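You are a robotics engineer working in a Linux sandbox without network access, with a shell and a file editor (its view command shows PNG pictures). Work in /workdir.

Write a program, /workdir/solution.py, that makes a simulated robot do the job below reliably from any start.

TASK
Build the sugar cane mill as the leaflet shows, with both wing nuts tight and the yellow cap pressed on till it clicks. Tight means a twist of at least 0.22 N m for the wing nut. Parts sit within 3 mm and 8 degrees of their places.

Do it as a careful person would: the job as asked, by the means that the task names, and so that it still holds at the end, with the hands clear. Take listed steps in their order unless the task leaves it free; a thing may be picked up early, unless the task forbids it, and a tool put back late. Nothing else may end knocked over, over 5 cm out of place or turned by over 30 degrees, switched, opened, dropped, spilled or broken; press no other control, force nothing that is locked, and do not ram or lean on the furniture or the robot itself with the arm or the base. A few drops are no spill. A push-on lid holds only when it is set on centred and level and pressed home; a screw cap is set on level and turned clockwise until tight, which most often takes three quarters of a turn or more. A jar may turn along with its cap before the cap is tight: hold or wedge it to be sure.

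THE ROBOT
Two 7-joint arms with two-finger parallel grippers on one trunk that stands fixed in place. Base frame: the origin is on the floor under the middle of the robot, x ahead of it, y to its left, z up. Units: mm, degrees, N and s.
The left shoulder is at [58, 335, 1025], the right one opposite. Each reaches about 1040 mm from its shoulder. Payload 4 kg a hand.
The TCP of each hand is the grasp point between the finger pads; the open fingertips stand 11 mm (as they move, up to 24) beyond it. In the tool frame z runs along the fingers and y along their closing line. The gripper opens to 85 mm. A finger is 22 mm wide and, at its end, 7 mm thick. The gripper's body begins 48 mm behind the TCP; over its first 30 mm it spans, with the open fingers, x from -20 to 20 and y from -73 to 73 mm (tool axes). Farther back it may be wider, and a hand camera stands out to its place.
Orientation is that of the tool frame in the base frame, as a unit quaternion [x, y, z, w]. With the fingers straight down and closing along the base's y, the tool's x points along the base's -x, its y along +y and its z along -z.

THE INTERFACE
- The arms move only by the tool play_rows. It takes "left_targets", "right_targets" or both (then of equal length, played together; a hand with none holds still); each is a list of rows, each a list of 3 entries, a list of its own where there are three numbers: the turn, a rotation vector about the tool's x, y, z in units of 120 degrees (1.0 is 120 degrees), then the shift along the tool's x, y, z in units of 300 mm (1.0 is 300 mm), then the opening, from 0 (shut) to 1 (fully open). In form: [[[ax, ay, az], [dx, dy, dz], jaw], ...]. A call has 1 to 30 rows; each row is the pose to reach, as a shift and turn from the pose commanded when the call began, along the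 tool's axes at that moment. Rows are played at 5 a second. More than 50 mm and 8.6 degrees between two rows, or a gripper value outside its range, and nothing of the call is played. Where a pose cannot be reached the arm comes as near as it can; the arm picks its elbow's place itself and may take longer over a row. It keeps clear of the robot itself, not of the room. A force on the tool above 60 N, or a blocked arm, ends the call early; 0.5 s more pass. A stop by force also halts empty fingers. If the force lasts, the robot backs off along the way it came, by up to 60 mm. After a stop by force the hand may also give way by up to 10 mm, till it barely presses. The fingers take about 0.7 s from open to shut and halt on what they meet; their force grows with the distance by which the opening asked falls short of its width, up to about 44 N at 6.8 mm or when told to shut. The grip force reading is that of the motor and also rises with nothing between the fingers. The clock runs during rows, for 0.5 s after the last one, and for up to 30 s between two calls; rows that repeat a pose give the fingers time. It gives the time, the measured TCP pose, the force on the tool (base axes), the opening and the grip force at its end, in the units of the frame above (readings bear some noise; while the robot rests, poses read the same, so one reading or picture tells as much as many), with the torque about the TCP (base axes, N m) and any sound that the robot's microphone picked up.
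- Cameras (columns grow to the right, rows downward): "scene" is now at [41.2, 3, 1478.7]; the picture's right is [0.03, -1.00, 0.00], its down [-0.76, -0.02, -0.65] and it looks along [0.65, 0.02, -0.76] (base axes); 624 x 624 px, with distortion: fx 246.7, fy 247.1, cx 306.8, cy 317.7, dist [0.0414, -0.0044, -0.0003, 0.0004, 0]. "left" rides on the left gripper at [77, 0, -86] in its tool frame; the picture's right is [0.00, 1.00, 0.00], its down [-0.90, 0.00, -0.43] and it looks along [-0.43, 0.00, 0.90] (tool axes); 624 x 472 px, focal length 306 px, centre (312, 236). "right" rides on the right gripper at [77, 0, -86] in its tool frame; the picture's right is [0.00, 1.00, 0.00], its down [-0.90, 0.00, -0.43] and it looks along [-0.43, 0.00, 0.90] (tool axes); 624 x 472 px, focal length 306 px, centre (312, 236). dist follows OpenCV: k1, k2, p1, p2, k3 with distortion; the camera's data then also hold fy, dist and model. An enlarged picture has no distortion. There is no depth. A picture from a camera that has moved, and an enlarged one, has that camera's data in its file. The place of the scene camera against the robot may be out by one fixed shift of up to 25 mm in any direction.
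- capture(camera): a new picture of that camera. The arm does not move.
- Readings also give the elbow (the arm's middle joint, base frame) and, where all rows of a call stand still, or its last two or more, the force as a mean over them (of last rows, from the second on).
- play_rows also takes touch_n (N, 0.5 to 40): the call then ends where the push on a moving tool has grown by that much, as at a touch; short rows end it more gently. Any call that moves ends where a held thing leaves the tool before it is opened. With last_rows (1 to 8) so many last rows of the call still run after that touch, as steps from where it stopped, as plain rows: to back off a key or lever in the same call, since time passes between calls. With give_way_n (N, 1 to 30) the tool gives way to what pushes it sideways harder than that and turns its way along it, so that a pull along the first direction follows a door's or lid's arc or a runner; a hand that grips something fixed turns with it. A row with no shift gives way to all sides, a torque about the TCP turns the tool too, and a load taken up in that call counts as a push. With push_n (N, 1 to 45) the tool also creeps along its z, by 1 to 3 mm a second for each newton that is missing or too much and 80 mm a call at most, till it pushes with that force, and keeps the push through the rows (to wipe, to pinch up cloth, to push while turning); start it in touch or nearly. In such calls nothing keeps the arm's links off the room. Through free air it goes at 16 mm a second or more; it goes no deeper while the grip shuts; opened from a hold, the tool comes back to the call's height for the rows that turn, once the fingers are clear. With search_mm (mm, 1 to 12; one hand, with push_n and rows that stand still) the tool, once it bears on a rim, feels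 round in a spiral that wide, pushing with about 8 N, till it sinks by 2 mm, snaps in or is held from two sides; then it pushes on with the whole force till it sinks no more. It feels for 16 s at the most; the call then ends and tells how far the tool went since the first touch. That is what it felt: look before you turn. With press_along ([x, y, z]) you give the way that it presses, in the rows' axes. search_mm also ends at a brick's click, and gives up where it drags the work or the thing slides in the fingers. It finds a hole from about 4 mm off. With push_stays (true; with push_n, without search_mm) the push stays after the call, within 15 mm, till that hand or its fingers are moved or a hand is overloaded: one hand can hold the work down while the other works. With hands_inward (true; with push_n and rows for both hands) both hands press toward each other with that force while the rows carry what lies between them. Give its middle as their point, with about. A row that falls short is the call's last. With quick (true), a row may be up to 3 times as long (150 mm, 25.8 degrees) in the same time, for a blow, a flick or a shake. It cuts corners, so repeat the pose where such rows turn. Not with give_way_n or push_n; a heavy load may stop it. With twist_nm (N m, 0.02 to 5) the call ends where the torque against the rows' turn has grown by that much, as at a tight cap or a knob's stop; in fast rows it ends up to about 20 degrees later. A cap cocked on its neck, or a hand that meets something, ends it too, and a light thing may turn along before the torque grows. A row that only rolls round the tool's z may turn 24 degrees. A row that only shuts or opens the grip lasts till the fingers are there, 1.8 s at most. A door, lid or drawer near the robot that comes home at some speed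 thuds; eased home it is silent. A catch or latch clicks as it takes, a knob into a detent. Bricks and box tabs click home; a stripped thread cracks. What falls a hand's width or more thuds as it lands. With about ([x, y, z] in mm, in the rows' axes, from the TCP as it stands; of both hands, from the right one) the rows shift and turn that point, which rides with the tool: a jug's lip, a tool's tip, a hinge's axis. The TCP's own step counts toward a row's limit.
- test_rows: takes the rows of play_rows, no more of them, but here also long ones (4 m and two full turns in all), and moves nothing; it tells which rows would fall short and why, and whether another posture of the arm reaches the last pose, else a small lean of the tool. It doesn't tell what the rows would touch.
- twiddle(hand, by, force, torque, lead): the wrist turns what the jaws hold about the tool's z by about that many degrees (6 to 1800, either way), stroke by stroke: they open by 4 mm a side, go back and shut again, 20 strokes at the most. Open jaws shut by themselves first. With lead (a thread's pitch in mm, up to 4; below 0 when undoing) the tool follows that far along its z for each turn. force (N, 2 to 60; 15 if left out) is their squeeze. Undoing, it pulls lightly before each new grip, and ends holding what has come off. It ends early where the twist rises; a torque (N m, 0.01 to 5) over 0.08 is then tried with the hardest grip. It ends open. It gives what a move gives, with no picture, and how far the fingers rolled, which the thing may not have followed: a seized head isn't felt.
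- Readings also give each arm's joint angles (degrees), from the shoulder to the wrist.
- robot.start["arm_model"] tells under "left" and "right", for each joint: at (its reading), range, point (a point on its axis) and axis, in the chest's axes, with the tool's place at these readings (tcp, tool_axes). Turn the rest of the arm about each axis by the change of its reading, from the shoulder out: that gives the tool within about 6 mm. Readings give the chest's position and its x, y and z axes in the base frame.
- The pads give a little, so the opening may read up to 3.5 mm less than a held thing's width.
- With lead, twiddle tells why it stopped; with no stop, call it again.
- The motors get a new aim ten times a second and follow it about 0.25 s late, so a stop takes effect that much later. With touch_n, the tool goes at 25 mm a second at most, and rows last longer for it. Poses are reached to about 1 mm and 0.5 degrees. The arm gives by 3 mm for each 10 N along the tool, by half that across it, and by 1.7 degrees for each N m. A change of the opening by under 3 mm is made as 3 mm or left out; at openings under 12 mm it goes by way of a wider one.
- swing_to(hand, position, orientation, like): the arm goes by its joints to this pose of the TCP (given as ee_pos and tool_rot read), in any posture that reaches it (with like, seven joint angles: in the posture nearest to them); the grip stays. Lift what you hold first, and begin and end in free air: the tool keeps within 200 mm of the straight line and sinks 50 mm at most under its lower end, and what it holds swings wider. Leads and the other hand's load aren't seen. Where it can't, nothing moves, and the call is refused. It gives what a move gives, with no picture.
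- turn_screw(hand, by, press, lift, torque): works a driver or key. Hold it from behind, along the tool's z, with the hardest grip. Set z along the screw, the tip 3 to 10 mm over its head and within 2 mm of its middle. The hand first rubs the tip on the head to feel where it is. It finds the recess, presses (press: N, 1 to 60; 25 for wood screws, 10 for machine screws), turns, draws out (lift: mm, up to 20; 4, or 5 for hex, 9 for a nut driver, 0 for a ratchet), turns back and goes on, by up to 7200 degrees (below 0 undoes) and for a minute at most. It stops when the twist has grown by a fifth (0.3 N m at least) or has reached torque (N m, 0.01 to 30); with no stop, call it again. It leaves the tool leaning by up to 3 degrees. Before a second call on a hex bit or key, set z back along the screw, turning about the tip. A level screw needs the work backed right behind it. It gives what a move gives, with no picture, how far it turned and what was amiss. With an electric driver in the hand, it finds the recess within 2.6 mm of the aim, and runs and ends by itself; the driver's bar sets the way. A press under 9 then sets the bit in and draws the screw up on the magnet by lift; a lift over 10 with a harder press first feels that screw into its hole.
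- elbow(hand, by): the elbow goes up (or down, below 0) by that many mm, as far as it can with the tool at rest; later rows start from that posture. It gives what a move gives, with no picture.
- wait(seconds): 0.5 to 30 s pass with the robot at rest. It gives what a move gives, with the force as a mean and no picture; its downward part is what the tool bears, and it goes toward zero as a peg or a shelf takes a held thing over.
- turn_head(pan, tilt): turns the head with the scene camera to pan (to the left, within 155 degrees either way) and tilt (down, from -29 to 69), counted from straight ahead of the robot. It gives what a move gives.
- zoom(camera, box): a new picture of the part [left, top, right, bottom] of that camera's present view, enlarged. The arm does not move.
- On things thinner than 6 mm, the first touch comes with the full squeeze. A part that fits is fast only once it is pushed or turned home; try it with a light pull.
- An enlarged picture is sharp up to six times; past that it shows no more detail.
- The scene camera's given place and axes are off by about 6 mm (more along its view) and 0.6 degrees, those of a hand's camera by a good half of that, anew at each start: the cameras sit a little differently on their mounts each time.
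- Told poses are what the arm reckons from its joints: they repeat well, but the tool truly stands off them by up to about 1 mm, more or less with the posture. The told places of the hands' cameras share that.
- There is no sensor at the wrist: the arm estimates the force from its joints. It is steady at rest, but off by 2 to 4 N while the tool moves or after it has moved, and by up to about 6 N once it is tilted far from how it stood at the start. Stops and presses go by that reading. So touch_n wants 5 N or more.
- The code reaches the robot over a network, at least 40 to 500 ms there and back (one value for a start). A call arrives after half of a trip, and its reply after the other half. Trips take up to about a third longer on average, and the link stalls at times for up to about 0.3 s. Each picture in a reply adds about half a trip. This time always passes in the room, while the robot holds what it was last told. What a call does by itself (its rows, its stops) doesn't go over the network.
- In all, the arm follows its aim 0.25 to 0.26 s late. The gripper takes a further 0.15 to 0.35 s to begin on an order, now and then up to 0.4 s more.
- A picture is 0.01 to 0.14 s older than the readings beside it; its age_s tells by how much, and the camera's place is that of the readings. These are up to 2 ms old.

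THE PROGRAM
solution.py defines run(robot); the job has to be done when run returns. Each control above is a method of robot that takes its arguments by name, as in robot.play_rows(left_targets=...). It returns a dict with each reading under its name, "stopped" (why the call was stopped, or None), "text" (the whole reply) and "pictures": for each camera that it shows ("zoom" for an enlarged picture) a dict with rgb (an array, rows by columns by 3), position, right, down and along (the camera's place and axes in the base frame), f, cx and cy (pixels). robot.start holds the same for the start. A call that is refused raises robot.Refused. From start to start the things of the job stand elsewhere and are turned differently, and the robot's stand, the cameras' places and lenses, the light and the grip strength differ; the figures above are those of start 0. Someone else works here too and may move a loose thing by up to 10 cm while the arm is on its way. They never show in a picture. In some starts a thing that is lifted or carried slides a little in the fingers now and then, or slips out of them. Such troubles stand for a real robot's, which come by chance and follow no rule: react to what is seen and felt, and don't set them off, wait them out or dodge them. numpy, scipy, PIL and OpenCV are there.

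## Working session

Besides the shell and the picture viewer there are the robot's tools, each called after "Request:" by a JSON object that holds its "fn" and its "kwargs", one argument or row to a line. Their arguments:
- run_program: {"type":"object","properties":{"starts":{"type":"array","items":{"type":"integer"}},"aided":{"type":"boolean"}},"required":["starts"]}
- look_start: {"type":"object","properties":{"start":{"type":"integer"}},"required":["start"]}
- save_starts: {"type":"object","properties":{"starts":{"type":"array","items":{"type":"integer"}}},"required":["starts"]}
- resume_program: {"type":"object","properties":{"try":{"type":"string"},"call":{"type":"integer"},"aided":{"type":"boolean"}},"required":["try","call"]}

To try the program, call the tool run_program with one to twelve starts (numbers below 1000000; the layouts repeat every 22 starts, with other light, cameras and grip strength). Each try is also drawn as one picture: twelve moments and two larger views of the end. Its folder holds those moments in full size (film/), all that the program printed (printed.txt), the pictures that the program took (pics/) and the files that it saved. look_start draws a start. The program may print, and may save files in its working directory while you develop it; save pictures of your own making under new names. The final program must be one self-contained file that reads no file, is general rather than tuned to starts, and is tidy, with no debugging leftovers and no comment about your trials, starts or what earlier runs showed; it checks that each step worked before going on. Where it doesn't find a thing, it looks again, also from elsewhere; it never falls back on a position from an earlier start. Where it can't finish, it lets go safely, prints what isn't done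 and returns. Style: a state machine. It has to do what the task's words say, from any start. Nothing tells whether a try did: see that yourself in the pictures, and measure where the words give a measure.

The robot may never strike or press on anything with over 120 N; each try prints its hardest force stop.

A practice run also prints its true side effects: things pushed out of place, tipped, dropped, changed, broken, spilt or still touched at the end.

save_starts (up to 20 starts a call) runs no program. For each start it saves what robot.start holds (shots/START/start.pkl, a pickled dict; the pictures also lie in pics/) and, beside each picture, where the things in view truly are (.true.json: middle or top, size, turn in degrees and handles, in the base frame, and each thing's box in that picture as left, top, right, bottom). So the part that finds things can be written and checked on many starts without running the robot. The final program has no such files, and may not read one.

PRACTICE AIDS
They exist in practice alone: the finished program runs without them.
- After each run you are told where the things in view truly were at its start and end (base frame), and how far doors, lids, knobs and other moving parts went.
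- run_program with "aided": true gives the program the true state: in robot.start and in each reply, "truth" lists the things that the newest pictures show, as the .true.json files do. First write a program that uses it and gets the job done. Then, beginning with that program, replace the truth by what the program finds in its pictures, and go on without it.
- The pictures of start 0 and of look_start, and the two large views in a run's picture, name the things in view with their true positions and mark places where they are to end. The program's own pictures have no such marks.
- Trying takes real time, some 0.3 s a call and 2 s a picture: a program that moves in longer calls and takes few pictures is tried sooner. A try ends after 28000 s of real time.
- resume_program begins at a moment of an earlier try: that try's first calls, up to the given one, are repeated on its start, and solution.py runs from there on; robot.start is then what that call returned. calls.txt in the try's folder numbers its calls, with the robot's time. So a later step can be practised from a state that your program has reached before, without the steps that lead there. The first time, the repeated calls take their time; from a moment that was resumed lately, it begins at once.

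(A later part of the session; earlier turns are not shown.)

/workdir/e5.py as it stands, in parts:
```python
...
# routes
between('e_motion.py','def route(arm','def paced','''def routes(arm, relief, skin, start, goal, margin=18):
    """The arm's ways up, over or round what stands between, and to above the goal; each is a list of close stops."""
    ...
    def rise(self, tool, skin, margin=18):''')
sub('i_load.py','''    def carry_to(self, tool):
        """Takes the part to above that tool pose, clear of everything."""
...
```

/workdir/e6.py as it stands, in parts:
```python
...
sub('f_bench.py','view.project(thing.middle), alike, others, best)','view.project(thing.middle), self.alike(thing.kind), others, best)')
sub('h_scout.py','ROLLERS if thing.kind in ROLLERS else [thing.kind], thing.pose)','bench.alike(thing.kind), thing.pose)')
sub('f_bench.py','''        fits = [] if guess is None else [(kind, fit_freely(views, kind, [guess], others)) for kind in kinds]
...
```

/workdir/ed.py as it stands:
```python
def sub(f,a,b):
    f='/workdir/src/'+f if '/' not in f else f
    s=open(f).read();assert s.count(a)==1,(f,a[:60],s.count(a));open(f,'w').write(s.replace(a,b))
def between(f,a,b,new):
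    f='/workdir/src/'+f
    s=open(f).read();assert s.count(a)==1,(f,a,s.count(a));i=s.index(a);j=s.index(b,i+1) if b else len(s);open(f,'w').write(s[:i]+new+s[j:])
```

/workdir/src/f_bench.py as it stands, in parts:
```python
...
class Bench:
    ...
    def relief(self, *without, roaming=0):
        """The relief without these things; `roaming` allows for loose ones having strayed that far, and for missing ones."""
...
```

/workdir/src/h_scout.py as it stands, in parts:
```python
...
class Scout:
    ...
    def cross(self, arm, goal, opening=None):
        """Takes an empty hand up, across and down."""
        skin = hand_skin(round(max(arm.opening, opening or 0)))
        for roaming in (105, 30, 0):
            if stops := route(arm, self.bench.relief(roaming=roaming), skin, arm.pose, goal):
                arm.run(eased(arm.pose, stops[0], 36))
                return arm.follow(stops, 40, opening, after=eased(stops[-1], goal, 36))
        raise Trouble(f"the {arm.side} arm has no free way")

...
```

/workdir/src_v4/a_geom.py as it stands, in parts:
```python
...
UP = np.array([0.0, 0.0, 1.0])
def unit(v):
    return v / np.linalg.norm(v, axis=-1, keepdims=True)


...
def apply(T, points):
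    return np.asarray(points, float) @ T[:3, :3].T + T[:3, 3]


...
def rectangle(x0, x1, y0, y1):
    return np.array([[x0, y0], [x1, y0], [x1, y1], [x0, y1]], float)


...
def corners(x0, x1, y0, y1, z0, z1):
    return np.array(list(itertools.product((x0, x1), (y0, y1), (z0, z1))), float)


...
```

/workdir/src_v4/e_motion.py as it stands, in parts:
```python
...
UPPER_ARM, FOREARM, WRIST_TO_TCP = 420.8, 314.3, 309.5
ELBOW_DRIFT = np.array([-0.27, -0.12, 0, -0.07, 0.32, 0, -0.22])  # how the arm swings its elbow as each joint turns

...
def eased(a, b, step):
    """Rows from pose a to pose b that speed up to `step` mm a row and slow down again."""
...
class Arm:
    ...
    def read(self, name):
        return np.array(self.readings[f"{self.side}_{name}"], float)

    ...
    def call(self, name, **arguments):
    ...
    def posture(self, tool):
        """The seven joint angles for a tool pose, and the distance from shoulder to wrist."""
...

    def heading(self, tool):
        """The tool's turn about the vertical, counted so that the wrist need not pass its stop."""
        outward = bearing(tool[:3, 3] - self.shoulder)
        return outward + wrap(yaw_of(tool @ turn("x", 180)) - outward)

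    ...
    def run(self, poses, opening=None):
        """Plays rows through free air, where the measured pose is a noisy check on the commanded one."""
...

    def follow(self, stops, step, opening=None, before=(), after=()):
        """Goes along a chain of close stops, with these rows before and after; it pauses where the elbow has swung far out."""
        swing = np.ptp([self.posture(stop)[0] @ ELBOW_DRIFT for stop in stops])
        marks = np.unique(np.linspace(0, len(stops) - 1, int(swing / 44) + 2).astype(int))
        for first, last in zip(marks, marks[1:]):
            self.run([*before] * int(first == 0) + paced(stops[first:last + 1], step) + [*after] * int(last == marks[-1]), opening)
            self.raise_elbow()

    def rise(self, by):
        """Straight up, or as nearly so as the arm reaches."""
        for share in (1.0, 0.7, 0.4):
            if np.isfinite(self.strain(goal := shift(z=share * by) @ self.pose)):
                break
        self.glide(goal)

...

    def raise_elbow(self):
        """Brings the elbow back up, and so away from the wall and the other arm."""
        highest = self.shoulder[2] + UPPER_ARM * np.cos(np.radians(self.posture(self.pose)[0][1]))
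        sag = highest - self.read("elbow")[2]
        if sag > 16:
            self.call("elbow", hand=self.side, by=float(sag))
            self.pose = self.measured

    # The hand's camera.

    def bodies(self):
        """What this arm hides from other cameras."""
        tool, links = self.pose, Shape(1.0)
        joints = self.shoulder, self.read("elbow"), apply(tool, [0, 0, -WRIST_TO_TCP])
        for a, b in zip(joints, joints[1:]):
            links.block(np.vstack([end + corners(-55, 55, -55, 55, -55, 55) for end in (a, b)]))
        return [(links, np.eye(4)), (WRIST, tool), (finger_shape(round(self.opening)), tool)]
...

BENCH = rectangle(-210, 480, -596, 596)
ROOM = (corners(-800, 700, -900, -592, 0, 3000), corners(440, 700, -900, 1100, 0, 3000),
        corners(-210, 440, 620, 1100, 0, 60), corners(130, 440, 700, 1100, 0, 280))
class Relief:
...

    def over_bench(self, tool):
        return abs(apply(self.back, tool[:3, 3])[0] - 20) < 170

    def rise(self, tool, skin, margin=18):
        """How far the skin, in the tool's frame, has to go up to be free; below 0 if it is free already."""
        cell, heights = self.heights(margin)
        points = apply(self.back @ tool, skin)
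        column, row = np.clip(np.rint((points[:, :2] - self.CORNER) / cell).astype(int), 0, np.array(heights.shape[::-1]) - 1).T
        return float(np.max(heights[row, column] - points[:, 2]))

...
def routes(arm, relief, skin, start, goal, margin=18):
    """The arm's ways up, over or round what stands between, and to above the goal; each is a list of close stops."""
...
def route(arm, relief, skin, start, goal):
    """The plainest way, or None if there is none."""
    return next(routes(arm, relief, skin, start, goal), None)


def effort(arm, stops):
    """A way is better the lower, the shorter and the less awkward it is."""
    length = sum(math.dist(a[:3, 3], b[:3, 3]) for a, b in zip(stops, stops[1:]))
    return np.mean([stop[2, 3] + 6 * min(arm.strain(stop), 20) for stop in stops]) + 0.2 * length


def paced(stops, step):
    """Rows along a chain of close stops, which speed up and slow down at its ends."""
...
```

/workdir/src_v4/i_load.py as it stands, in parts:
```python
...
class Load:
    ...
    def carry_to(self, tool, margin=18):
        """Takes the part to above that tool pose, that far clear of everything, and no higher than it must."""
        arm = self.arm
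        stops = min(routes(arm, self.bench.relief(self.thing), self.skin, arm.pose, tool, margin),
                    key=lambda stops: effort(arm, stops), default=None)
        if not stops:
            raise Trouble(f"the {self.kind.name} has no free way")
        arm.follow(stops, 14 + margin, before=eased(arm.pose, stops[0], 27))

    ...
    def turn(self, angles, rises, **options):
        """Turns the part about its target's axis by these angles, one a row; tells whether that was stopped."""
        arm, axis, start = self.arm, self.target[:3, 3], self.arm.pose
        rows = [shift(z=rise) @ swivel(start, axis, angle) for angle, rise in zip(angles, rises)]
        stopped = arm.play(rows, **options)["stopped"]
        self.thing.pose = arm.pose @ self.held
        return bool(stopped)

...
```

```bash
cd /workdir && cat src/j_job.py
```

```text
# ------------------------------------------------------------------ the job

PROBES = ((0, 0), (1.8, 0), (-1.8, 0), (0, 1.8), (0, -1.8), (3.6, 0), (-3.6, 0))
LIMITS = {BUSH: (2.8, 1.5), LONG_ROLLER: (2.8, 2.0), SHORT_ROLLER: (2.8, 2.0), BEAM: (2.8, 3.0), CRANK: (4.8, 6.0)}  # height, lean


class Job:
    """A state machine: each state does one thing, checks it, and names the next state."""

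    def __init__(self, robot):
        self.scout = Scout(robot)
        self.open_seats, self.faults = leaflet_seats(), []
        self.bench = self.planner = self.thing = self.plan = self.load = self.inspected = None
        self.setbacks = self.rounds = self.probes = self.presses = 0
        self.idle_twists, self.misses = [], np.zeros(2, int)

    def run(self):
        state = self.survey
        while state:
            try:
                state = state()
            except Exception as trouble:
                state = self.setback(trouble, state)
        for seat in self.open_seats:
            print(f"Not done: step {int(seat.step)}, the {seat.kind.name} is not mounted.")
        for fault in self.faults:
            print(f"Not done: {fault}.")

    def setback(self, trouble, state):
        """Chooses the state that deals with a step that did not work."""
        self.setbacks += 1
        self.inspected, load = None, self.load
        if state == self.finish:
            return None
        if state == self.survey or self.setbacks > 12 or self.rounds > 30:
            self.faults.append(str(trouble))
            return self.finish
        print(f"Trying again: {trouble}.")
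        if state == self.put_aside and not isinstance(trouble, Dropped):
            return self.abandon
        if state in (self.screw, self.tighten) or state == self.regrip and not isinstance(trouble, Dropped):
            return self.regrip
        if isinstance(trouble, Dropped) or load and load.gripped and load.arm.opening < load.grip.width - 8:
            return self.lose
        if state in (self.approach, self.grasp):
            self.plan.arm.shunned.append(self.plan.pick.tool)
            self.thing.doubtful = state == self.grasp
        elif load and load.gripped:
            load.arm.shunned.append(load.berth)
        return self.put_aside if load and load.gripped else self.choose

    # Finding and taking a part.

    def survey(self):
        self.scout.survey()
        self.bench = self.scout.bench
        self.planner = Planner(self.scout.arms, self.bench)
        self.scout.search(PARTS + (HOLDER,))
        for thing in self.bench.things:
            thing.doubtful = False
        return self.choose

    def choose(self):
        """Plans the next move of the leaflet's present step."""
        self.load, bench = None, self.bench
        if not self.open_seats:
            return self.finish
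        seats = [seat for seat in self.open_seats if seat.step == self.open_seats[0].step]
        kinds = {seat.kind for seat in seats}
        self.rounds += 1
        if self.rounds > 30:
            raise Trouble(f"the {seats[0].kind.name} could not be got at")
        if bench.lost:
            return self.recover
        if not any(map(bench.loose, kinds)):
            self.scout.search(kinds)
        things = [thing for thing in bench.loose() if thing.kind in kinds]
        if not things:
            self.setbacks += 6
            raise Trouble(f"no {seats[0].kind.name} was found")
        self.thing = max(things, key=lambda thing: (thing.doubtful, thing is self.inspected))
        if self.thing.doubtful:
            return self.examine
        if self.thing is self.inspected:
            self.plan = self.planner.plan([self.thing], [seat for seat in seats if bench.on_stud(self.thing, seat)] or seats)
            return self.grasp if self.plan else self.drag
        self.plan = self.planner.plan(things, seats)
        self.thing = self.plan.thing if self.plan else self.thing
        return self.approach if self.plan and not bench.astray(self.thing) else self.examine

    def recover(self):
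        """Looks for the things that are no longer where they were."""
        gone, self.bench.lost = self.bench.lost, []
        for thing in gone:
            if thing.kind in self.bench.missing():
                self.scout.look_for(thing)
        self.bench.lost.clear()
        return self.choose

    def approach(self):
        """Goes above the part and looks whether it is still there, and how it stands."""
        arm, thing, bench = self.plan.arm, self.plan.thing, self.bench
        self.scout.make_room(arm)
        self.scout.travel(arm, self.plan.hover, min(self.plan.pick.opening + 24, FULL_OPENING))
        view = arm.look()
        bench.scan(view)
        self.inspected = bench.inspect(view, thing) if thing in bench.things else None
        if not self.inspected and thing in bench.things:
            bench.forget(thing)
            arm.shunned.append(self.plan.pick.tool)
        if self.inspected and bench.astray(self.inspected):
            self.inspected = None
        return self.choose

    def examine(self):
        self.inspected = self.scout.examine(self.thing)
        return self.choose

    def drag(self):
        """Draws a part that no grip can take to where there is more room, with the fingertips on its top."""
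        thing, self.inspected = self.thing, None
        arm, _, way = self.scout.poke(thing.top, ways=self.planner.escapes(thing))
        arm.play([shift(z=-3) @ arm.pose])
        arm.feel(pose(way) @ arm.pose, 20.0)
        arm.rise(HOVER)
        thing.pose = pose(way) @ thing.pose
        self.bench.forget(thing)
        return self.choose

    def grasp(self):
        plan, self.inspected = self.plan, None
        arm, pick, name = plan.arm, plan.pick, plan.thing.kind.name
        if plan.at_hand:
            arm.glide(plan.hover, opening=pick.opening)
        else:
            self.scout.make_room(arm)
            self.scout.travel(arm, plan.hover, pick.opening)
        if arm.feel(pick.tool, 8.0, step=5.0) and arm.pose[2, 3] > pick.tool[2, 3] + 2.5:
            arm.rise(HOVER)
            raise Trouble(f"the fingers met something above the {name}")
        arm.jaws(0)
        if not -5 < arm.opening - pick.grip.width < 2.5:
            arm.jaws(pick.opening)
            arm.rise(HOVER)
            raise Trouble(f"the fingers did not get hold of the {name}")
        load = self.load = Load(self.bench, plan)
        load.bind(plan.goal, plan.put.tool, plan.seat or self.planner.hole(load.kind, plan.goal), plan.put.opening)
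        with contextlib.suppress(Misheld):
            load.measure(resting=True)
        if plan.seat and self.bench.on_stud(load.thing, plan.seat):
            load.socket = load.target = pose([*load.thing.pose[:2, 3], plan.goal[2, 3]])
            self.idle_twists = []
            return self.screw
        out, arm.sounds = self.planner.way_out(load.thing), ""
        if out[:3, 3].any():
            arm.glide(shift(z=1.5) @ out @ arm.pose, step=12)
            load.origin = out @ load.origin
        return self.carry if load.seat else self.set_down

    def put_aside(self):
        """Finds a free place for a part that cannot be mounted as it is held."""
        load, arm = self.load, self.load.arm
        arm.rise(30)
        load.thing.pose = arm.pose @ load.held
        berth = self.planner.refuge(arm, load.thing, load.held, load.origin)
        if berth is None:
            raise Trouble(f"there is no place to put the {load.kind.name} down")
        load.bind(berth @ load.held, berth, self.planner.hole(load.kind, berth @ load.held), round(arm.opening) + 10)
        return self.carry if load.seat else self.set_down

    def set_down(self):
        load, held = self.load, self.load.held
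        load.carry_to(load.aim)
        with contextlib.suppress(Misheld):
            load.measure()
        if np.isinf(load.arm.strain(load.aim)) or self.bench.relief(load.thing).hand_rise(load.aim, load.opening, 2) > 1:
            load.held = held
        load.go_to(max(load.height, 20))
        load.go_to(20)
        load.lower(-12, 7.0)
        load.thing.pose = load.target
        load.let_go()
        load.arm.rise(HOVER)
        return self.choose

    def abandon(self):
        """A part that cannot be taken anywhere is set down on what is below it."""
        self.load.ground()
        return self.lose

    def lose(self):
        """The part has slipped out or is given up: it is forgotten, so that it will be looked for."""
        load = self.load
        if load.gripped:
            load.thing.pose = load.arm.pose @ load.held
        self.bench.forget(load.thing)
        load.let_go()
        return self.choose

    # Mounting it.

    def carry(self):
        """Takes the part to beside its seat, and measures both."""
        load, self.probes, self.presses, self.misses = self.load, 0, 0, np.zeros(2, int)
        load.carry_to(load.stand_off())
        load.measure()
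        load.measure_seat()
        if load.kind is GEAR and load.seat.y:
            load.measure_middle_gear()
        return self.insert

    def insert(self):
        """Brings the part over its seat, looks whether it has slid meanwhile, and lowers it in.
        If it meets a rim, the next try is a little to one side."""
        load, seat = self.load, self.load.seat
        if self.probes == len(PROBES) or self.misses.max() > 4:
            raise Trouble(f"the {seat.kind.name} does not go into its place")
        offset = PROBES[self.probes]
        load.take_aim(offset)
        load.carry_to(shift(z=seat.entry + 8) @ load.aim, margin=8)
        load.go_to(seat.entry + 8)
        load.measure()
        load.take_aim(offset)
        load.go_to(seat.entry + 4)
        if seat.kind is BEAM:
            return self.thread
        if not seat.keyed or self.mesh():
            height = load.lower(-7, 18.0) if seat.kind is CRANK else load.lower(-4)
            if seat.kind is NUT and height < seat.entry + 2.5:
                self.idle_twists = []
                return self.screw
            if seat.kind is BUSH and height < 7:
                load.arm.press()
                return self.release
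            if height < (6.5 if seat.kind is CAP else 4.5):
                return self.release
        self.probes += 1
        return self.insert

    def thread(self):
        """Lowers the beam just onto its studs, and looks whether both have entered, since farther down it would jam.
        An end that is perched on its stud is lifted off, and tried a little to one side."""
        load = self.load
        load.stir(27.5, 19.5)
        load.measure()
        ends = apply(load.arm.measured @ load.held, [[x, 0, 0] for x in POSTS])
        heights = ends[:, 2] - load.target[2, 3]
        if heights.max() < 22.3:
            load.lower(-4)
            return self.release
        load.arm.glide(shift(z=heights.max() + 4) @ load.aim, step=4)
        if heights.min() > 20.3:
            self.probes += 1
        else:
            self.misses[heights.argmax()] += 1
            misses = self.misses[heights.argmax()]
            load.socket = swivel(load.socket, ends[heights.argmin()], 0.6 * misses * (-1) ** misses)
        return self.insert

    def mesh(self):
        """Sets a gear or the crank on its square, and turns it as the leaflet shows or into mesh with the middle gear."""
        load, seat, mill = self.load, self.load.seat, self.bench.mill
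        engaged = 13.5 if seat.y else 4.0
        if load.lower(engaged) > engaged + 3.5:
            return False
        spin = yaw_of(inv(mill @ seat.pose) @ load.target)
        angle = wrap(-spin - yaw_of(inv(mill) @ self.bench.part_at(0, GEAR).pose), 30) if seat.y else wrap(-spin, seat.period)
        if abs(angle) > 1:
            angles = np.linspace(0, angle, int(abs(angle) / 4) + 2)[1:]
            load.turn(angles, 0 * angles)
            load.target = load.target @ turn("z", angle)
        return True

    def screw(self):
        """Gives the nut a stroke along its thread, as far as the wrist goes or until it resists."""
        load, arm, first = self.load, self.load.arm, not self.idle_twists
        room = arm.heading(arm.pose) - bearing(load.target[:3, 3] - arm.shoulder) + 103
        angles = -np.arange(6, room, 6)
        resists = room > 6 and load.turn(angles, PITCH * angles / 360 - 1.2 * first, twist_nm=0.5)
        return self.tighten if resists and not first else self.regrip

    def regrip(self):
        """Lets go, looks whether the nut sits on its stud, swings back and takes it again between its wings."""
        load, arm, axis = self.load, self.load.arm, self.load.socket[:3, 3]
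        load.let_go(54)
        self.idle_twists.append(arm.read("ft_torque")[2])
        if len(self.idle_twists) > 22:
            raise Trouble("the wing nut does not get tight")
        on_stud = pose([*axis[:2], max(load.thing.pose[2, 3], axis[2])]) @ turn("z", yaw_of(load.thing.pose))
        fit = load.observe(on_stud, 90)
        if fit.score < 0.5 or np.hypot(*(fit.pose - on_stud)[:2, 3]) > 3.5 or lean_of(fit.pose) > 8:
            raise Dropped("the wing nut is not on its stud")
        wound, start = bearing(axis - arm.shoulder) + 60, arm.pose
        goal = hand_pose(axis + (fingertip(18) + 3.5) * UP, wound + wrap(yaw_of(fit.pose) - wound, 180))
        arm.run(paced([arm.blend(start, goal, share) for share in np.linspace(0, 1, 9)], 48))
        arm.jaws(0)
        load.thing.pose = pose(on_stud[:3, 3]) @ turn("z", yaw_of(fit.pose))
        load.held, load.target = inv(arm.pose) @ load.thing.pose, load.socket
        if abs(arm.opening - 18) > 2:
            raise Trouble("the fingers did not get hold of the wing nut")
        return self.screw

    def tighten(self):
        """Turns on in small steps, and reads the twist at rest, where it is more exact than in a stroke."""
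        load, twists = self.load, []
        for _ in range(9):
            load.turn([-1.5, -3.0], [0, 0])
            twists.append(load.arm.read("ft_torque")[2] - np.mean(self.idle_twists))
            if len(twists) > 1 and np.mean(twists[-2:]) > 0.42:
                return self.release
            if len(twists) > 4 and max(twists[-2:]) < 0.2:
                break
        return self.screw

    def release(self):
        load = self.load
        load.target = load.socket @ turn("z", yaw_of(inv(load.socket) @ load.arm.pose @ load.held))
        load.thing.pose = load.target
        load.let_go()
        load.arm.rise(HOVER)
        return self.press_home if load.kind is CAP else self.check

    def press_home(self):
        """Presses on a cap, a bush or the beam with the fingertips; on its high side if it leans."""
        load, place = self.load, self.load.thing.pose
        self.presses += 1
        askew = load.kind is BUSH and lean_of(place) > 1.5
        aside = -11.5 * unit(place[:3, 2] * [1, 1, 0]) if askew else 0
        if load.kind is BEAM:
            aside = 88 * np.copysign(1, place[2, 0]) * place[:3, 0]
        arm, touch, _ = self.scout.poke(apply(place, load.kind.height * UP) + aside, 16 * (load.kind is BUSH and not askew))
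        arm.press()
        arm.glide(shift(z=12) @ touch)
        arm.glide(shift(z=HOVER) @ touch, opening=round(load.grip.width) + 20)
        arm.sounds, load.arm = load.arm.sounds * (arm is not load.arm) + arm.sounds, arm
        return self.check

    def check(self):
        """Looks, if need be from several sides, whether the part sits in its seat; the cap has to have clicked."""
        load, seat, thing, arm = self.load, self.load.seat, self.load.thing, self.load.arm
        spin, hover = 90 if seat.kind is NUT else 7, arm.pose
        fit = load.observe(load.target, spin)
        for other in (swivel(shift(z=15) @ hover, load.target[:3, 3], angle) for angle in (25, -25, 50, -50)):
            if fit.score < 0.55 and np.isfinite(arm.strain(other)):
                self.scout.travel(arm, other)
                fit = max(fit, load.observe(load.target, spin), key=lambda fit: fit.score)
        if fit.score < 0.42:
            raise Dropped(f"the {seat.kind.name} is not seen in its place")
        off, thing.pose = inv(load.target) @ fit.pose, fit.pose
        highest, steepest = (0.9, 0.8) if seat.kind is BUSH and not self.presses else LIMITS.get(seat.kind, (2.8, 5.0))
        seated = off[2, 3] < highest and lean_of(off) < steepest and np.hypot(*off[:2, 3]) < 3.2
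        if not seated or seat.kind is CAP and not arm.clicked:
            if seat.kind in (BUSH, BEAM, CAP) and self.presses < 4:
                return self.press_home
            raise Trouble(f"the {seat.kind.name} does not sit in its place")
        return self.book if seat.step else self.choose

    def book(self):
        """Notes the part as mounted."""
        seat, thing = self.load.seat, self.load.thing
        place = self.bench.mill @ seat.pose
        thing.seat, thing.pose = seat, place @ turn("z", yaw_of(inv(place) @ thing.pose))
        if seat.keyed:
            shaft = self.bench.part_at(seat.y, *ROLLERS)
            shaft.pose = pose(shaft.pose[:3, 3], thing.pose[:3, :3])
        self.open_seats.remove(seat)
        self.setbacks = self.rounds = 0
        for arm in self.scout.arms:
            arm.shunned.clear()
        return self.choose

    def finish(self):
        """Sets down whatever is held, and takes the hands away."""
        if load := self.load:
            load.ground()
            load.let_go()
        if self.planner:
            self.scout.make_room(None)


def run(robot):
    Job(robot).run()
```

```bash
cd /workdir && cat el2.py && cat lg.py && cat build.py && cat ed.py
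```

```text
from off import *
arms={s[0]:Arm(None,s,START) for s in('left','right')}
def geo(a,N):
    pan,lift,_,bend=N[:4];T=turn('z',-a.sign*pan)@turn('y',lift);top=apply(T,UPPER_ARM*UP);w=top+apply(T@turn('y',bend),FOREARM*UP);return top,unit(w)
def psi(a,N,E):
    top,ax=geo(a,N);e=E-a.shoulder;t=top-(top@ax)*ax;return np.degrees(np.arctan2(np.cross(t,e)@ax,t@e)),np.linalg.norm(t)
X=[];Y=[];AF=[];G=[]
for d in sorted(glob.glob('runs/02[4-9]*')+glob.glob('runs/03[0-2]*')):
    try: L=open(d+'/log.txt').read().split('\n');mill=list(pickle.load(open(d+'/states.pkl','rb')).values())[0]['mill']
    except: continue
    prev={}
    for l in L:
        m=re.match(r' *(\d+) +[\d.]+ +([lr]) (\w+) (\d+).*?\[([-\d. ]+)\] w.*\| J \[([-\d ]+)\] nom \[([-\d ]+)\] E \[([-\d ]+)\]',l)
        if not m: continue
        J,N,E=(np.array(m.group(k).split(),int) for k in (6,7,8));s=m.group(2);a=arms[s];p,R=psi(a,N,E)
        if s in prev and m.group(3)=='play_' and int(m.group(4))>6 and J[5]>0 and 'blocked' not in l: X.append(np.r_[N-prev[s][1],a.sign]);Y.append(a.sign*(p-prev[s][0]))
        if m.group(3)=='elbow' and s in prev: AF.append((prev[s][0]*a.sign,p*a.sign))
        if s=='r': G.append((round(apply(inv(mill),E)[1]+592),d[5:],m.group(1),round(p),round(R)))
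        prev[s]=(p,N)
X=np.array(X);Y=np.array(Y);A=X[:,[0,1,3,4,5,6]]
c=np.linalg.lstsq(A,Y,rcond=None)[0];r=Y-A@c;print(len(Y),c.round(2),np.std(Y),np.std(r),np.percentile(np.abs(r),[90,99,100]))
AF=np.array(AF);print('elbow calls',len(AF),'before',np.percentile(np.abs(AF[:,0]),[5,50,95]),'after',np.percentile(AF[:,1]*np.sign(AF[:,0]),[5,50,95]))
seen=set()
for g in sorted(G):
    if g[1] not in seen and len(seen)<8: seen.add(g[1]);print(g,end=' ')
import sys,glob,re
# lg.py run from to [all]
f=min(glob.glob(f'runs/{sys.argv[1]}*'),key=len)+'/log.txt';a,b=int(sys.argv[2]),int(sys.argv[3]);full=len(sys.argv)>4;ins=False
for l in open(f):
    try: n=int(l[:4])
    except: print(l.rstrip());continue
    if 'inspect' in l: ins=1;continue
    if ins and 'fit' in l:
        ins+=1
        if ins>(4 if full else 2): continue
    else: ins=False
    if not a<=n<=b or re.search(r'scan $|CHOOSE|TAKE_AIM|missing \[\]|RELEASE|CHECK|  lower|APPROACH|CARRY',l): continue
    if not full and re.search(r' [lr] (play_|elbow)',l) and not re.search('stopped|click|thud|crack|push_n',l): continue
    if 'J' not in sys.argv: l=l.split('| J')[0]
    l=re.sub(r'np.float64\(([-\d.]+)\)',r'\1',l);l=re.sub(r'stopped in row (\d+) \(\w+ hand\): the (\w+) on.*?(?=\[|$)',r'STOP\1 \2 ',l);l=re.sub(r' +',' ',l).replace('[ ','[').replace("'",'')
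    print(l.rstrip()[:230])
import sys,glob,pickle,zlib,base64,json
parts=sorted(glob.glob('src/[a-j]_*.py'))
s=''.join(open(p).read() for p in parts)
if 'final' not in sys.argv:
    d=open('src/z_dev.py').read()
    if len(sys.argv)>2:
        st=pickle.load(open(min(glob.glob(f'runs/{sys.argv[1]}*'),key=len)+'/states.pkl','rb'));n=int(sys.argv[2]);x=dict(st[n],n=n)
        x['pics']={c:dict(json.load(open(f'shots/0/pics/000_{c}.json')),rgb=(624 if c=='scene' else 472,624,3)) for c in('left','right','scene')}
        d=d.replace('RESUME=None','RESUME='+repr(base64.b64encode(zlib.compress(pickle.dumps(x))).decode()))
    s+=d
    import os
    if os.environ.get('EXP'): s+=open(os.environ['EXP']).read()
compile(s,'solution.py','exec');open('solution.py','w').write(s);print(len(s.splitlines()),'lines')
def sub(f,a,b):
    f='/workdir/src/'+f if '/' not in f else f
    s=open(f).read();assert s.count(a)==1,(f,a[:60],s.count(a));open(f,'w').write(s.replace(a,b))
def between(f,a,b,new):
    f='/workdir/src/'+f
    s=open(f).read();assert s.count(a)==1,(f,a,s.count(a));i=s.index(a);j=s.index(b,i+1) if b else len(s);open(f,'w').write(s[:i]+new+s[j:])
```

```bash
cd /workdir && python el2.py; echo; ls runs | tail -12; cat runs/033_start20/printed.txt | cut -c1-250; sed -n '466,473p;494,500p' runs/033_start20/calls.txt | cut -c1-220; cat src/z_dev.py | cut -c1-220 | head -60
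```

```text
3518 [-0.16 -0.07 -0.03  0.22 -0.06 -0.18] 19.474143162510064 3.2870643969097286 [ 4.65 12.97 39.98]
elbow calls 131 before [21.92 30.72 71.18] after [ 8.91 12.21 37.64]
(48, '029_start36', '98', 60, 266) (53, '025_start2', '128', 36, 266) (107, '032_start46', '459', 14, 149) (111, '028_start15', '367', 55, 292) (118, '032_start49', '403', 5, 270) (121, '029_start40', '386', 12, 293) (130, '025_start12', '169', 1, 287) (147, '026_start17', '454', 25, 232) 
032_start58
032_start60
033_start20
033_start21
033_start44
033_start45
033_start47
033_start50
033_start53
033_start55
033_start56
033_start57
Trying again: stopped in row 6 (right hand): the held thing left the tool; the commanded pose is now the measured one.
Trying again: the right arm did not get there: stopped in row 20 (right hand): the arm was blocked (upper arm on something outside); the commanded pose is now the measured one.
Trying again: the right arm did not get there: stopped in row 30 (right hand): the arm was blocked (upper arm on something outside); the commanded pose is now the measured one.
466 1053.7 s play_rows
467 1054.5 s play_rows
468 1056.4 s play_rows
469 1057.6 s play_rows
470 1059.1 s play_rows
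471 1064.7 s play_rows
472 1069.0 s play_rows
473 1069.1 s capture
494 1141.4 s play_rows
495 1143.7 s play_rows
496 1144.8 s play_rows
497 1146.3 s play_rows
498 1153.7 s play_rows
499 1157.7 s play_rows
500 1162.0 s play_rows


# ---- dev hooks
import pickle, time as _time, base64, zlib, traceback
np.set_printoptions(precision=1, suppress=True, linewidth=200)
_LIMIT=1300;_LOG=open('log.txt','w');_J=[None];_N=[0]
def log(*a):
    j=_J[0];print('%4d %6.1f'%(_N[0],j.scout.readings['time'] if j else 0),*a,file=_LOG,flush=True)
_call=Arm.call
def _c(s,name,**k):
    _N[0]+=1
    if _N[0]>_LIMIT: raise KeyboardInterrupt
    try: r=_call(s,name,**k)
    except Trouble as e: log('   REFUSED',e);raise
    if name not in('capture','zoom'):
        o={a:(np.round(b,2) if not isinstance(b,str) else b) for a,b in k.items() if 'targets' not in a and a not in('hand','like','orientation','press_along')}
        n=len(k.get(s.side+'_targets',[]))
        log('     ',s.side[0],name[:5],n,o or '',s.read('ee_pos'),'w%.1f'%s.opening,'F',s.read('wrist_force'),'Tz%.2f'%s.read('ft_torque')[2],(r.get('stopped') or '').replace('the force on the tool changed by as much as 
    return r
Arm.call=_c
_loc=locate
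_NAMES={id(k.shape):k.name for k in PARTS+(BASE,HOLDER,LEAFLET)};_V=[0]
def locate(views,shape,place,spread,frame=None,others=()):
    f=_loc(views,shape,place,spread,frame,others)
    if _V[0]:
        fr=pose(place[:3,3]) if frame is None else frame
        log('    fit',_NAMES.get(id(shape),'site'),'%.2f'%f.score,f.count,to_twist(inv(fr)@f.pose@inv(place)@fr))
        _FITS.append((_N[0],_NAMES.get(id(shape)),views[0].pose,views[0].tool,f.pose,f.score));pickle.dump(_FITS,open('fits.pkl','wb'))
    return f
_FITS=[]
def _state(j):
    seats=j.scout.__dict__.setdefault('_all',list(j.open_seats))
    return dict(mill=j.bench.mill,fix=[p for s,p in j.bench.fixtures],things=[(t.kind.name,t.pose,t.seat and seats.index(t.seat)) for t in j.bench.things],
      mounts=[a.mount for a in j.scout.arms],head=(j.scout.head.mount,j.scout.head.frame.told),homes=[j.scout.homes[a] for a in j.scout.arms],parked=[a.parked for a in j.scout.arms],sag=[a.sag for a in j.scout.arms],aske
_STATES={}
def _wrap(cls,name,verbose=0):
    f=getattr(cls,name)
    def g(s,*a,**k):
        j=_J[0];t=_time.process_time();old=_V[0];_V[0]=verbose
        if name=='choose' and j.bench:
            _STATES[_N[0]]=_state(j);pickle.dump(_STATES,open('states.pkl','wb'))
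        log(name.upper() if cls is Job and not a else '  '+name,*[x for x in a if isinstance(x,(Exception,int,float))],j.plan.thing.kind.name if j.plan and name in('grasp','insert') else '')
        if name=='setback': print('setback',_N[0],a[1].__name__,a[0],'' if isinstance(a[0],Trouble) else 'BUG '+traceback.format_exc(limit=-3))
        try: r=f(s,*a,**k)
        finally: _V[0]=old
        if name=='choose' and j.plan and r and r.__name__ in('grasp','approach'):
            p=j.plan;log('  plan',p.thing.kind.name,p.thing.middle,'lean%.0f'%lean_of(p.thing.pose),p.arm.side,'w',p.pick.grip.width,'tilt',p.pick.tilt,'roll',p.pick.roll,'open',p.pick.opening,'cost%.1f'%p.cost,'seat' if
        if name in('lower',): log('   ->',round(r,2))
        if name=='measure_base': log('   deck %.1f'%s.bench.mill[2,3],[round(float(a.sag),1) for a in s.arms])
        if name=='admit': log('   admit',[(q.name,round(f.score,2),f.count) for q,f in a[0]],r and (r.middle,round(lean_of(r.pose))))
        if name=='forget': log('   forgot',a[0].kind.name,a[0].middle)
        if name=='scan': log('   missing',[k.name for k in s.missing()],'cpu%.1f'%(_time.process_time()-t))
        return r
    g.__name__=name;setattr(cls,name,g)
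for _n in 'survey choose drag approach examine recover put_aside lose release finish setback press_home tighten'.split(): _wrap(Job,_n)
_wrap(Load,'lower');_wrap(Scout,'measure_base')
for _n in 'grasp carry insert thread abandon set_down screw regrip check'.split(): _wrap(Job,_n,1)
_wrap(Bench,'scan');_wrap(Bench,'admit');_wrap(Bench,'forget');_wrap(Bench,'inspect',1)
RESUME=None
def run(robot):
```

```bash
cd /workdir && cat > /tmp/e.py <<'EOF'
from ed import *
sub('e_motion.py','''ELBOW_DRIFT = np.array([-0.27, -0.12, 0, -0.07, 0.32, 0, -0.22])  # how the arm swings its elbow as each joint turns''',
'''ELBOW_DRIFT = np.array([-0.16, -0.07, 0, -0.03, 0.22, -0.06, -0.18])  # how the arm swings its elbow as each joint turns''')
sub('e_motion.py','''    def heading(self, tool):''','''    def elbow_at(self, tool, swing):
        """Where the elbow is when it has swung down by that angle, about the line from shoulder to wrist."""
        pan, lift = self.posture(tool)[0][:2]
        highest = apply(turn("z", -self.sign * pan) @ turn("y", lift), UPPER_ARM * UP)
        axis = unit(apply(tool, -WRIST_TO_TCP * UP) - self.shoulder)
        return self.shoulder + Rotation.from_rotvec(np.radians(self.sign * swing) * axis).apply(highest)

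    def elbow_swing(self):
        return min(range(-90, 91, 2), key=lambda swing: math.dist(self.elbow_at(self.pose, swing), self.read("elbow")))

    def elbow_strays(self, tool, swing, limit, relief):
        """Whether that swing is beyond the limit, or brings the elbow near the wall."""
        swung, upright = (relief.to_wall(self.elbow_at(tool, angle)) for angle in (swing, 0))
        return abs(swing) > limit or swung < min(115, upright - 30)

    def heading(self, tool):''')
between('e_motion.py','    def follow(self','    def rise(self, by)','''    def follow(self, stops, relief, step, opening=None, before=(), after=()):
        """Goes along a chain of close stops, with these rows before and after; it pauses to raise the elbow before that strays."""
        self.raise_elbow(relief)
        while len(stops) > 1:
            drifts, swing = np.array([self.posture(stop)[0] @ ELBOW_DRIFT for stop in stops]), self.elbow_swing()
            last = next((k for k, drift in enumerate(drifts[:-2] - drifts[0])
                         if abs(drift) > 7 and self.elbow_strays(stops[k], swing + drift, 36, relief)), len(stops) - 1)
            self.run([*before] + paced(stops[:last + 1], step) + [*after] * (last == len(stops) - 1), opening)
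            self.raise_elbow(relief)
            stops, before = stops[last:], ()

''')
between('e_motion.py','    def raise_elbow(self):',"    # The hand's camera.",'''    def raise_elbow(self, relief):
        """Brings the elbow back up, and so away from the wall and the other arm."""
        if self.elbow_strays(self.pose, self.elbow_swing(), 20, relief):
            self.call("elbow", hand=self.side, by=float(self.elbow_at(self.pose, 0)[2] - self.read("elbow")[2] + 30))
            self.pose = self.measured

''')
sub('e_motion.py','''BENCH = rectangle(-210, 480, -596, 596)
ROOM = (corners(-800, 700, -900, -592, 0, 3000),''','''BENCH, WALL = rectangle(-210, 480, -596, 596), -592.0
ROOM = (corners(-800, 700, -900, WALL, 0, 3000),''')
sub('e_motion.py','''    def over_bench(self, tool):''','''    def to_wall(self, point):
        return apply(self.back, point)[1] - WALL

    def over_bench(self, tool):''')
sub('h_scout.py','''        for roaming in (105, 30, 0):
            if stops := route(arm, self.bench.relief(roaming=roaming), skin, arm.pose, goal):
                arm.run(eased(arm.pose, stops[0], 36))
                return arm.follow(stops, 40, opening,''','''        for relief in (self.bench.relief(roaming=roaming) for roaming in (105, 30, 0)):
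            if stops := route(arm, relief, skin, arm.pose, goal):
                arm.run(eased(arm.pose, stops[0], 36))
                return arm.follow(stops, relief, 40, opening,''')
sub('i_load.py','''        arm = self.arm
        stops = min(routes(arm, self.bench.relief(self.thing), self.skin, arm.pose, tool, margin),
                    key=lambda stops: effort(arm, stops), default=None)''','''        arm, relief = self.arm, self.bench.relief(self.thing)
        stops = min(routes(arm, relief, self.skin, arm.pose, tool, margin), key=lambda stops: effort(arm, stops), default=None)''')
sub('i_load.py','arm.follow(stops, 14 + margin,','arm.follow(stops, relief, 14 + margin,')
EOF
python /tmp/e.py; grep -n "raise_elbow\|\.follow(" src/*.py
```

```text
src/e_motion.py:179:        self.raise_elbow(relief)
src/e_motion.py:185:            self.raise_elbow(relief)
src/e_motion.py:223:    def raise_elbow(self, relief):
src/h_scout.py:38:                return arm.follow(stops, relief, 40, opening, after=eased(stops[-1], goal, 36))
src/i_load.py:50:        arm.follow(stops, relief, 14 + margin, before=eased(arm.pose, stops[0], 27))
src/x_collect.py:17:        print(arm.side,'at',goal[:3,3].round(),to_twist(inv(goal)@arm.pose).round(1),arm.read('joint angles').round(),arm.posture(goal)[0].round(),s.readings['time']);arm.raise_elbow()
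```

```bash
cd /workdir && cat > /tmp/e.py <<'EOF'
from ed import *
sub('e_motion.py','''before that strays."""
        self.raise_elbow(relief)
''','''before that strays."""
''')
sub('h_scout.py','''                arm.run(eased(arm.pose, stops[0], 36))
''','''                arm.run(eased(arm.pose, stops[0], 36))
                arm.raise_elbow(relief)
''')
EOF
python /tmp/e.py; python build.py; cat runs/033_start50/printed.txt | cut -c1-250
```

```text
2688 lines
Trying again: the short roller does not sit in its place.
Trying again: the right arm did not get there: stopped in row 5 (right hand): the arm was blocked; the commanded pose is now the measured one.
Trying again: the right arm did not get there: None.
Trying again: stopped in row 11 (right hand): the held thing left the tool; the commanded pose is now the measured one.
Trying again: the fingers did not get hold of the wing nut.
```

Request:
{"fn": "run_program", "kwargs": {
  "starts": [21,20,50,62]
}}

```text
start 21: the program ran to its end; ended at 1323 s after 577 calls; force stops 0; side effects: none; picture: runs/034_start21/film.png
truly, at the start (base frame, mm): brass bush middle [799.0, 93.0, 729.0], turned -22.0 degrees; short roller middle [473.0, 276.0, 782.0], turned 2.0 degrees; red gear wheel middle [729.0, -87.0, 731.0], turned 60.0 degrees; brass bush middle [795.0, -265.0, 729.0], turned -162.0 degrees; long drive roller middle [573.0, 446.0, 796.0], turned -66.0 degrees; red gear wheel middle [773.0, -495.0, 731.0], turned -46.0 degrees; brass bush middle [649.0, -275.0, 729.0], turned 42.0 degrees; short roller middle [675.0, 284.0, 745.0], turned 92.0 degrees; red gear wheel middle [547.0, -557.0, 731.0], turned 89.0 degrees; cane guide middle [550.0, 157.0, 759.0],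 turned 0.0 degrees; top beam middle [542.0, -154.0, 728.0], turned 73.0 degrees; mill crank middle [556.0, -375.0, 755.0], turned -33.0 degrees; wing nut middle [547.0, 42.0, 730.0], turned -102.0 degrees; wing nut middle [809.0, 237.0, 730.0], turned -59.0 degrees; yellow shaft cap middle [590.0, -447.0, 728.0], turned 11.0 degrees; wooden roller holder middle [550.0, 267.0, 731.0], turned -90.0 degrees
truly, at the end (base frame, mm): brass bush middle [640.0, -60.0, 760.0], turned -22.0 degrees; short roller middle [641.0, -6.0, 815.0], turned 15.0 degrees; red gear wheel middle [641.0, -115.0, 867.0], turned 132.0 degrees; long drive roller middle [641.0, -60.0, 829.0], turned -90.0 degrees; red gear wheel middle [641.0, -6.0, 867.0], turned 15.0 degrees; short roller middle [641.0, -114.0, 815.0], turned 133.0 degrees; red gear wheel middle [642.0, -61.0, 867.0], turned 90.0 degrees; cane guide middle [598.0, -34.0, 795.0], turned 90.0 degrees; top beam middle [641.0, -60.0, 848.0], turned 90.0 degrees; mill crank middle [686.0, -60.0, 911.0], turned 0.0 degrees; wing nut middle [640.0, -176.0, 866.0], turned 158.0 degrees; wing nut middle [640.0, 56.0, 866.0], turned -46.0 degrees; yellow shaft cap middle [642.0, -60.0, 904.0], turned 26.0 degrees; pan support middle [590.0, 820.0, 742.0], turned -94.0 degrees
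setback 124 grasp the fingers met something above the short roller 
Trying again: the fingers met something above the short roller.
end: calls 577 time 1323.4 real 1721 cpu 470

start 20: the program ran to its end; ended at 813 s after 260 calls; force stops 0; side effects: none; picture: runs/034_start20/film.png
truly, at the start (base frame, mm): brass bush middle [787.0, 228.0, 729.0], turned 99.0 degrees; short roller middle [490.0, 570.0, 782.0], turned -41.0 degrees; red gear wheel middle [564.0, -380.0, 731.0], turned 88.0 degrees; brass bush middle [644.0, -202.0, 729.0], turned -173.0 degrees; long drive roller middle [644.0, 319.0, 796.0], turned 6.0 degrees; red gear wheel middle [826.0, -166.0, 731.0], turned 93.0 degrees; brass bush middle [664.0, -143.0, 729.0], turned 84.0 degrees; short roller middle [467.0, 286.0, 782.0], turned 56.0 degrees; red gear wheel middle [506.0, -251.0, 731.0], turned -154.0 degrees; cane guide middle [556.0, 304.0, 759.0], turned 0.0 degrees; top beam middle [529.0, 97.0, 728.0], turned -94.0 degrees; mill crank middle [494.0, -137.0, 755.0], turned 153.0 degrees; wing nut middle [689.0, 597.0, 730.0], turned -143.0 degrees; wing nut middle [830.0, 341.0, 730.0], turned -16.0 degrees; yellow shaft cap middle [717.0, -254.0, 728.0], turned 87.0 degrees; wooden roller holder middle [556.0, 414.0, 731.0], turned -90.0 degrees
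truly, at the end (base frame, mm): brass bush middle [640.0, 36.0, 760.0], turned 83.0 degrees; short roller middle [490.0, 570.0, 782.0], turned -41.0 degrees; red gear wheel middle [564.0, -380.0, 731.0], turned 88.0 degrees; brass bush middle [640.0, 90.0, 760.0], turned -173.0 degrees; long drive roller middle [644.0, 319.0, 796.0], turned 6.0 degrees; red gear wheel middle [826.0, -166.0, 731.0], turned 93.0 degrees; brass bush middle [562.0, 139.0, 742.0], turned 3.0 degrees; short roller middle [467.0, 286.0, 782.0], turned 56.0 degrees; red gear wheel middle [506.0, -251.0, 731.0], turned -154.0 degrees; cane guide middle [556.0, 304.0, 759.0], turned 0.0 degrees; top beam middle [529.0, 97.0, 728.0], turned -94.0 degrees; mill crank middle [494.0, -137.0, 755.0], turned 153.0 degrees; wing nut middle [689.0, 597.0, 730.0], turned -143.0 degrees; wing nut middle [830.0, 341.0, 730.0], turned -16.0 degrees; yellow shaft cap middle [717.0, -254.0, 728.0], turned 87.0 degrees; wooden roller holder middle [556.0, 414.0, 731.0], turned -90.0 degrees
setback 81 carry stopped in row 17 (right hand): the held thing left the tool; the commanded pose is now the measured one 
Trying again: stopped in row 17 (right hand): the held thing left the tool; the commanded pose is now the measured one.
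setback 101 grasp the fingers met something above the bush 
Trying again: the fingers met something above the bush.
setback 115 grasp the fingers met something above the bush 
Trying again: the fingers met something above the bush.
setback 129 grasp the fingers met something above the bush 
Trying again: the fingers met something above the bush.
setback 143 grasp the fingers met something above the bush 
Trying again: the fingers met something above the bush.
setback 157 grasp the fingers met something above the bush 
Trying again: the fingers met something above the bush.
setback 171 grasp the fingers met something above the bush 
Trying again: the fingers met something above the bush.
setback 185 grasp the fingers met something above the bush 
Trying again: the fingers met something above the bush.
setback 199 grasp the fingers met something above the bush 
Trying again: the fingers met something above the bush.
setback 213 grasp the fingers met something above the bush 
Trying again: the fingers met something above the bush.
setback 229 grasp the fingers met something above the bush 
Trying again: the fingers met something above the bush.
setback 244 grasp the fingers met something above the bush 
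Trying again: the fingers met something above the bush.
setback 258 grasp the fingers met something above the bush 
Not done: step 2, the bush is not mounted.
Not done: step 3, the long roller is not mounted.
Not done: step 3, the short roller is not mounted.
Not done: step 3, the short roller is not mounted.
Not done: step 4, the cane guide is not mounted.
Not done: step 5, the top beam is not mounted.
Not done: step 6, the wing nut is not mounted.
Not done: step 6, the wing nut is not mounted.
Not done: step 7, the gear is not mounted.
Not done: step 7, the gear is not mounted.
Not done: step 7, the gear is not mounted.
Not done: step 8, the crank is not mounted.
Not done: step 9, the cap is not mounted.
Not done: the fingers met something above the bush.
end: calls 260 time 813.1 real 2412 cpu 1763

start 50: the program ran to its end; ended at 1854 s after 673 calls; force stops 0; side effects: none; picture: runs/034_start50/film.png
truly, at the start (base frame, mm): brass bush middle [713.0, 136.0, 729.0], turned 139.0 degrees; short roller middle [710.0, -75.0, 782.0], turned 10.0 degrees; red gear wheel middle [605.0, -628.0, 731.0], turned 160.0 degrees; brass bush middle [560.0, -209.0, 729.0], turned 110.0 degrees; long drive roller middle [482.0, 207.0, 796.0], turned -87.0 degrees; red gear wheel middle [732.0, -765.0, 731.0], turned 67.0 degrees; brass bush middle [578.0, -472.0, 729.0], turned 51.0 degrees; short roller middle [553.0, -64.0, 782.0], turned -4.0 degrees; red gear wheel middle [507.0, -558.0, 731.0], turned -111.0 degrees; cane guide middle [583.0, 7.0, 759.0], turned -10.0 degrees; top beam middle [478.0, -344.0, 728.0], turned -93.0 degrees; mill crank middle [719.0, -332.0, 755.0], turned -52.0 degrees; wing nut middle [779.0, -54.0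, 730.0], turned 41.0 degrees; wing nut middle [741.0, -194.0, 730.0], turned -42.0 degrees; wooden roller holder middle [601.0, 116.0, 731.0], turned -100.0 degrees
truly, at the end (base frame, mm): short roller middle [640.0, -314.0, 816.0], turned 16.0 degrees; red gear wheel middle [639.0, -314.0, 867.0], turned -165.0 degrees; long drive roller middle [640.0, -260.0, 829.0], turned 179.0 degrees; red gear wheel middle [639.0, -206.0, 867.0], turned -164.0 degrees; short roller middle [640.0, -206.0, 815.0], turned 13.0 degrees; red gear wheel middle [639.0, -260.0, 867.0], turned -91.0 degrees; cane guide middle [598.0, -233.0, 795.0], turned -90.0 degrees; top beam middle [639.0, -260.0, 848.0], turned -90.0 degrees; mill crank middle [683.0, -260.0, 911.0], turned 0.0 degrees; wing nut middle [640.0, -144.0, 866.0], turned -22.0 degrees; wing nut middle [640.0, -376.0, 866.0], turned -46.0 degrees; yellow shaft cap middle [639.0, -260.0, 904.0], turned 71.0 degrees; pan support middle [590.0, 620.0, 742.0], turned -94.0 degrees
setback 53 carry stopped in row 8 (right hand): the held thing left the tool; the commanded pose is now the measured one 
Trying again: stopped in row 8 (right hand): the held thing left the tool; the commanded pose is now the measured one.
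setback 159 carry stopped in row 7 (right hand): the held thing left the tool; the commanded pose is now the measured one 
Trying again: stopped in row 7 (right hand): the held thing left the tool; the commanded pose is now the measured one.
setback 465 carry stopped in row 24 (right hand): the held thing left the tool; the commanded pose is now the measured one 
Trying again: stopped in row 24 (right hand): the held thing left the tool; the commanded pose is now the measured one.
setback 506 set_down the right arm did not get there: stopped in row 7 (right hand): the arm was blocked; the commanded pose is now the measured one 
Trying again: the right arm did not get there: stopped in row 7 (right hand): the arm was blocked; the commanded pose is now the measured one.
setback 507 put_aside the right arm did not get there: None 
Trying again: the right arm did not get there: None.
setback 525 drag no hand reaches the spot that is to be touched 
Trying again: no hand reaches the spot that is to be touched.
setback 535 drag no hand reaches the spot that is to be touched 
Trying again: no hand reaches the spot that is to be touched.
setback 545 drag no hand reaches the spot that is to be touched 
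Trying again: no hand reaches the spot that is to be touched.
setback 555 drag no hand reaches the spot that is to be touched 
Trying again: no hand reaches the spot that is to be touched.
end: calls 673 time 1854.0 real 2313 cpu 769

start 62: the program ran to its end; ended at 1299 s after 545 calls; force stops 0; side effects: none; picture: runs/034_start62/film.png
truly, at the start (base frame, mm): brass bush middle [726.0, 439.0, 729.0], turned -22.0 degrees; short roller middle [692.0, 578.0, 782.0], turned -121.0 degrees; red gear wheel middle [628.0, -151.0, 731.0], turned 16.0 degrees; brass bush middle [724.0, 81.0, 729.0], turned 172.0 degrees; long drive roller middle [762.0, 498.0, 796.0], turned -90.0 degrees; red gear wheel middle [677.0, -293.0, 731.0], turned 98.0 degrees; brass bush middle [782.0, 164.0, 729.0], turned -82.0 degrees; short roller middle [492.0, 579.0, 782.0], turned -40.0 degrees; red gear wheel middle [491.0, -263.0, 731.0], turned -73.0 degrees; cane guide middle [589.0, 346.0, 759.0], turned -2.0 degrees; top beam middle [529.0, 106.0, 728.0], turned -93.0 degrees; mill crank middle [530.0, -152.0, 755.0], turned 53.0 degrees; wing nut middle [463.0, 214.0, 730.0], turned -127.0 degrees; wing nut middle [729.0, 170.0, 730.0], turned 126.0 degrees; yellow shaft cap middle [703.0, -108.0, 728.0], turned 37.0 degrees; wooden roller holder middle [593.0, 456.0, 731.0], turned -92.0 degrees
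truly, at the end (base frame, mm): short roller middle [640.0, 144.0, 815.0], turned -165.0 degrees; red gear wheel middle [639.0, 144.0, 867.0], turned 16.0 degrees; long drive roller middle [640.0, 90.0, 829.0], turned -91.0 degrees; red gear wheel middle [640.0, 90.0, 867.0], turned 89.0 degrees; short roller middle [640.0, 35.0, 815.0], turned -75.0 degrees; red gear wheel middle [640.0, 36.0, 867.0], turned -74.0 degrees; cane guide middle [598.0, 116.0, 795.0], turned -90.0 degrees; top beam middle [640.0, 90.0, 848.0], turned -90.0 degrees; mill crank middle [685.0, 89.0, 911.0], turned -1.0 degrees; wing nut middle [640.0, -26.0, 866.0], turned 154.0 degrees; wing nut middle [640.0, 206.0, 866.0], turned 149.0 degrees; yellow shaft cap middle [641.0, 89.0, 904.0], turned 6.0 degrees; wooden roller holder middle [593.0, 456.0, 731.0], turned -92.0 degrees
setback 162 grasp the fingers met something above the top beam 
Trying again: the fingers met something above the top beam.
end: calls 545 time 1298.6 real 1596 cpu 394
```

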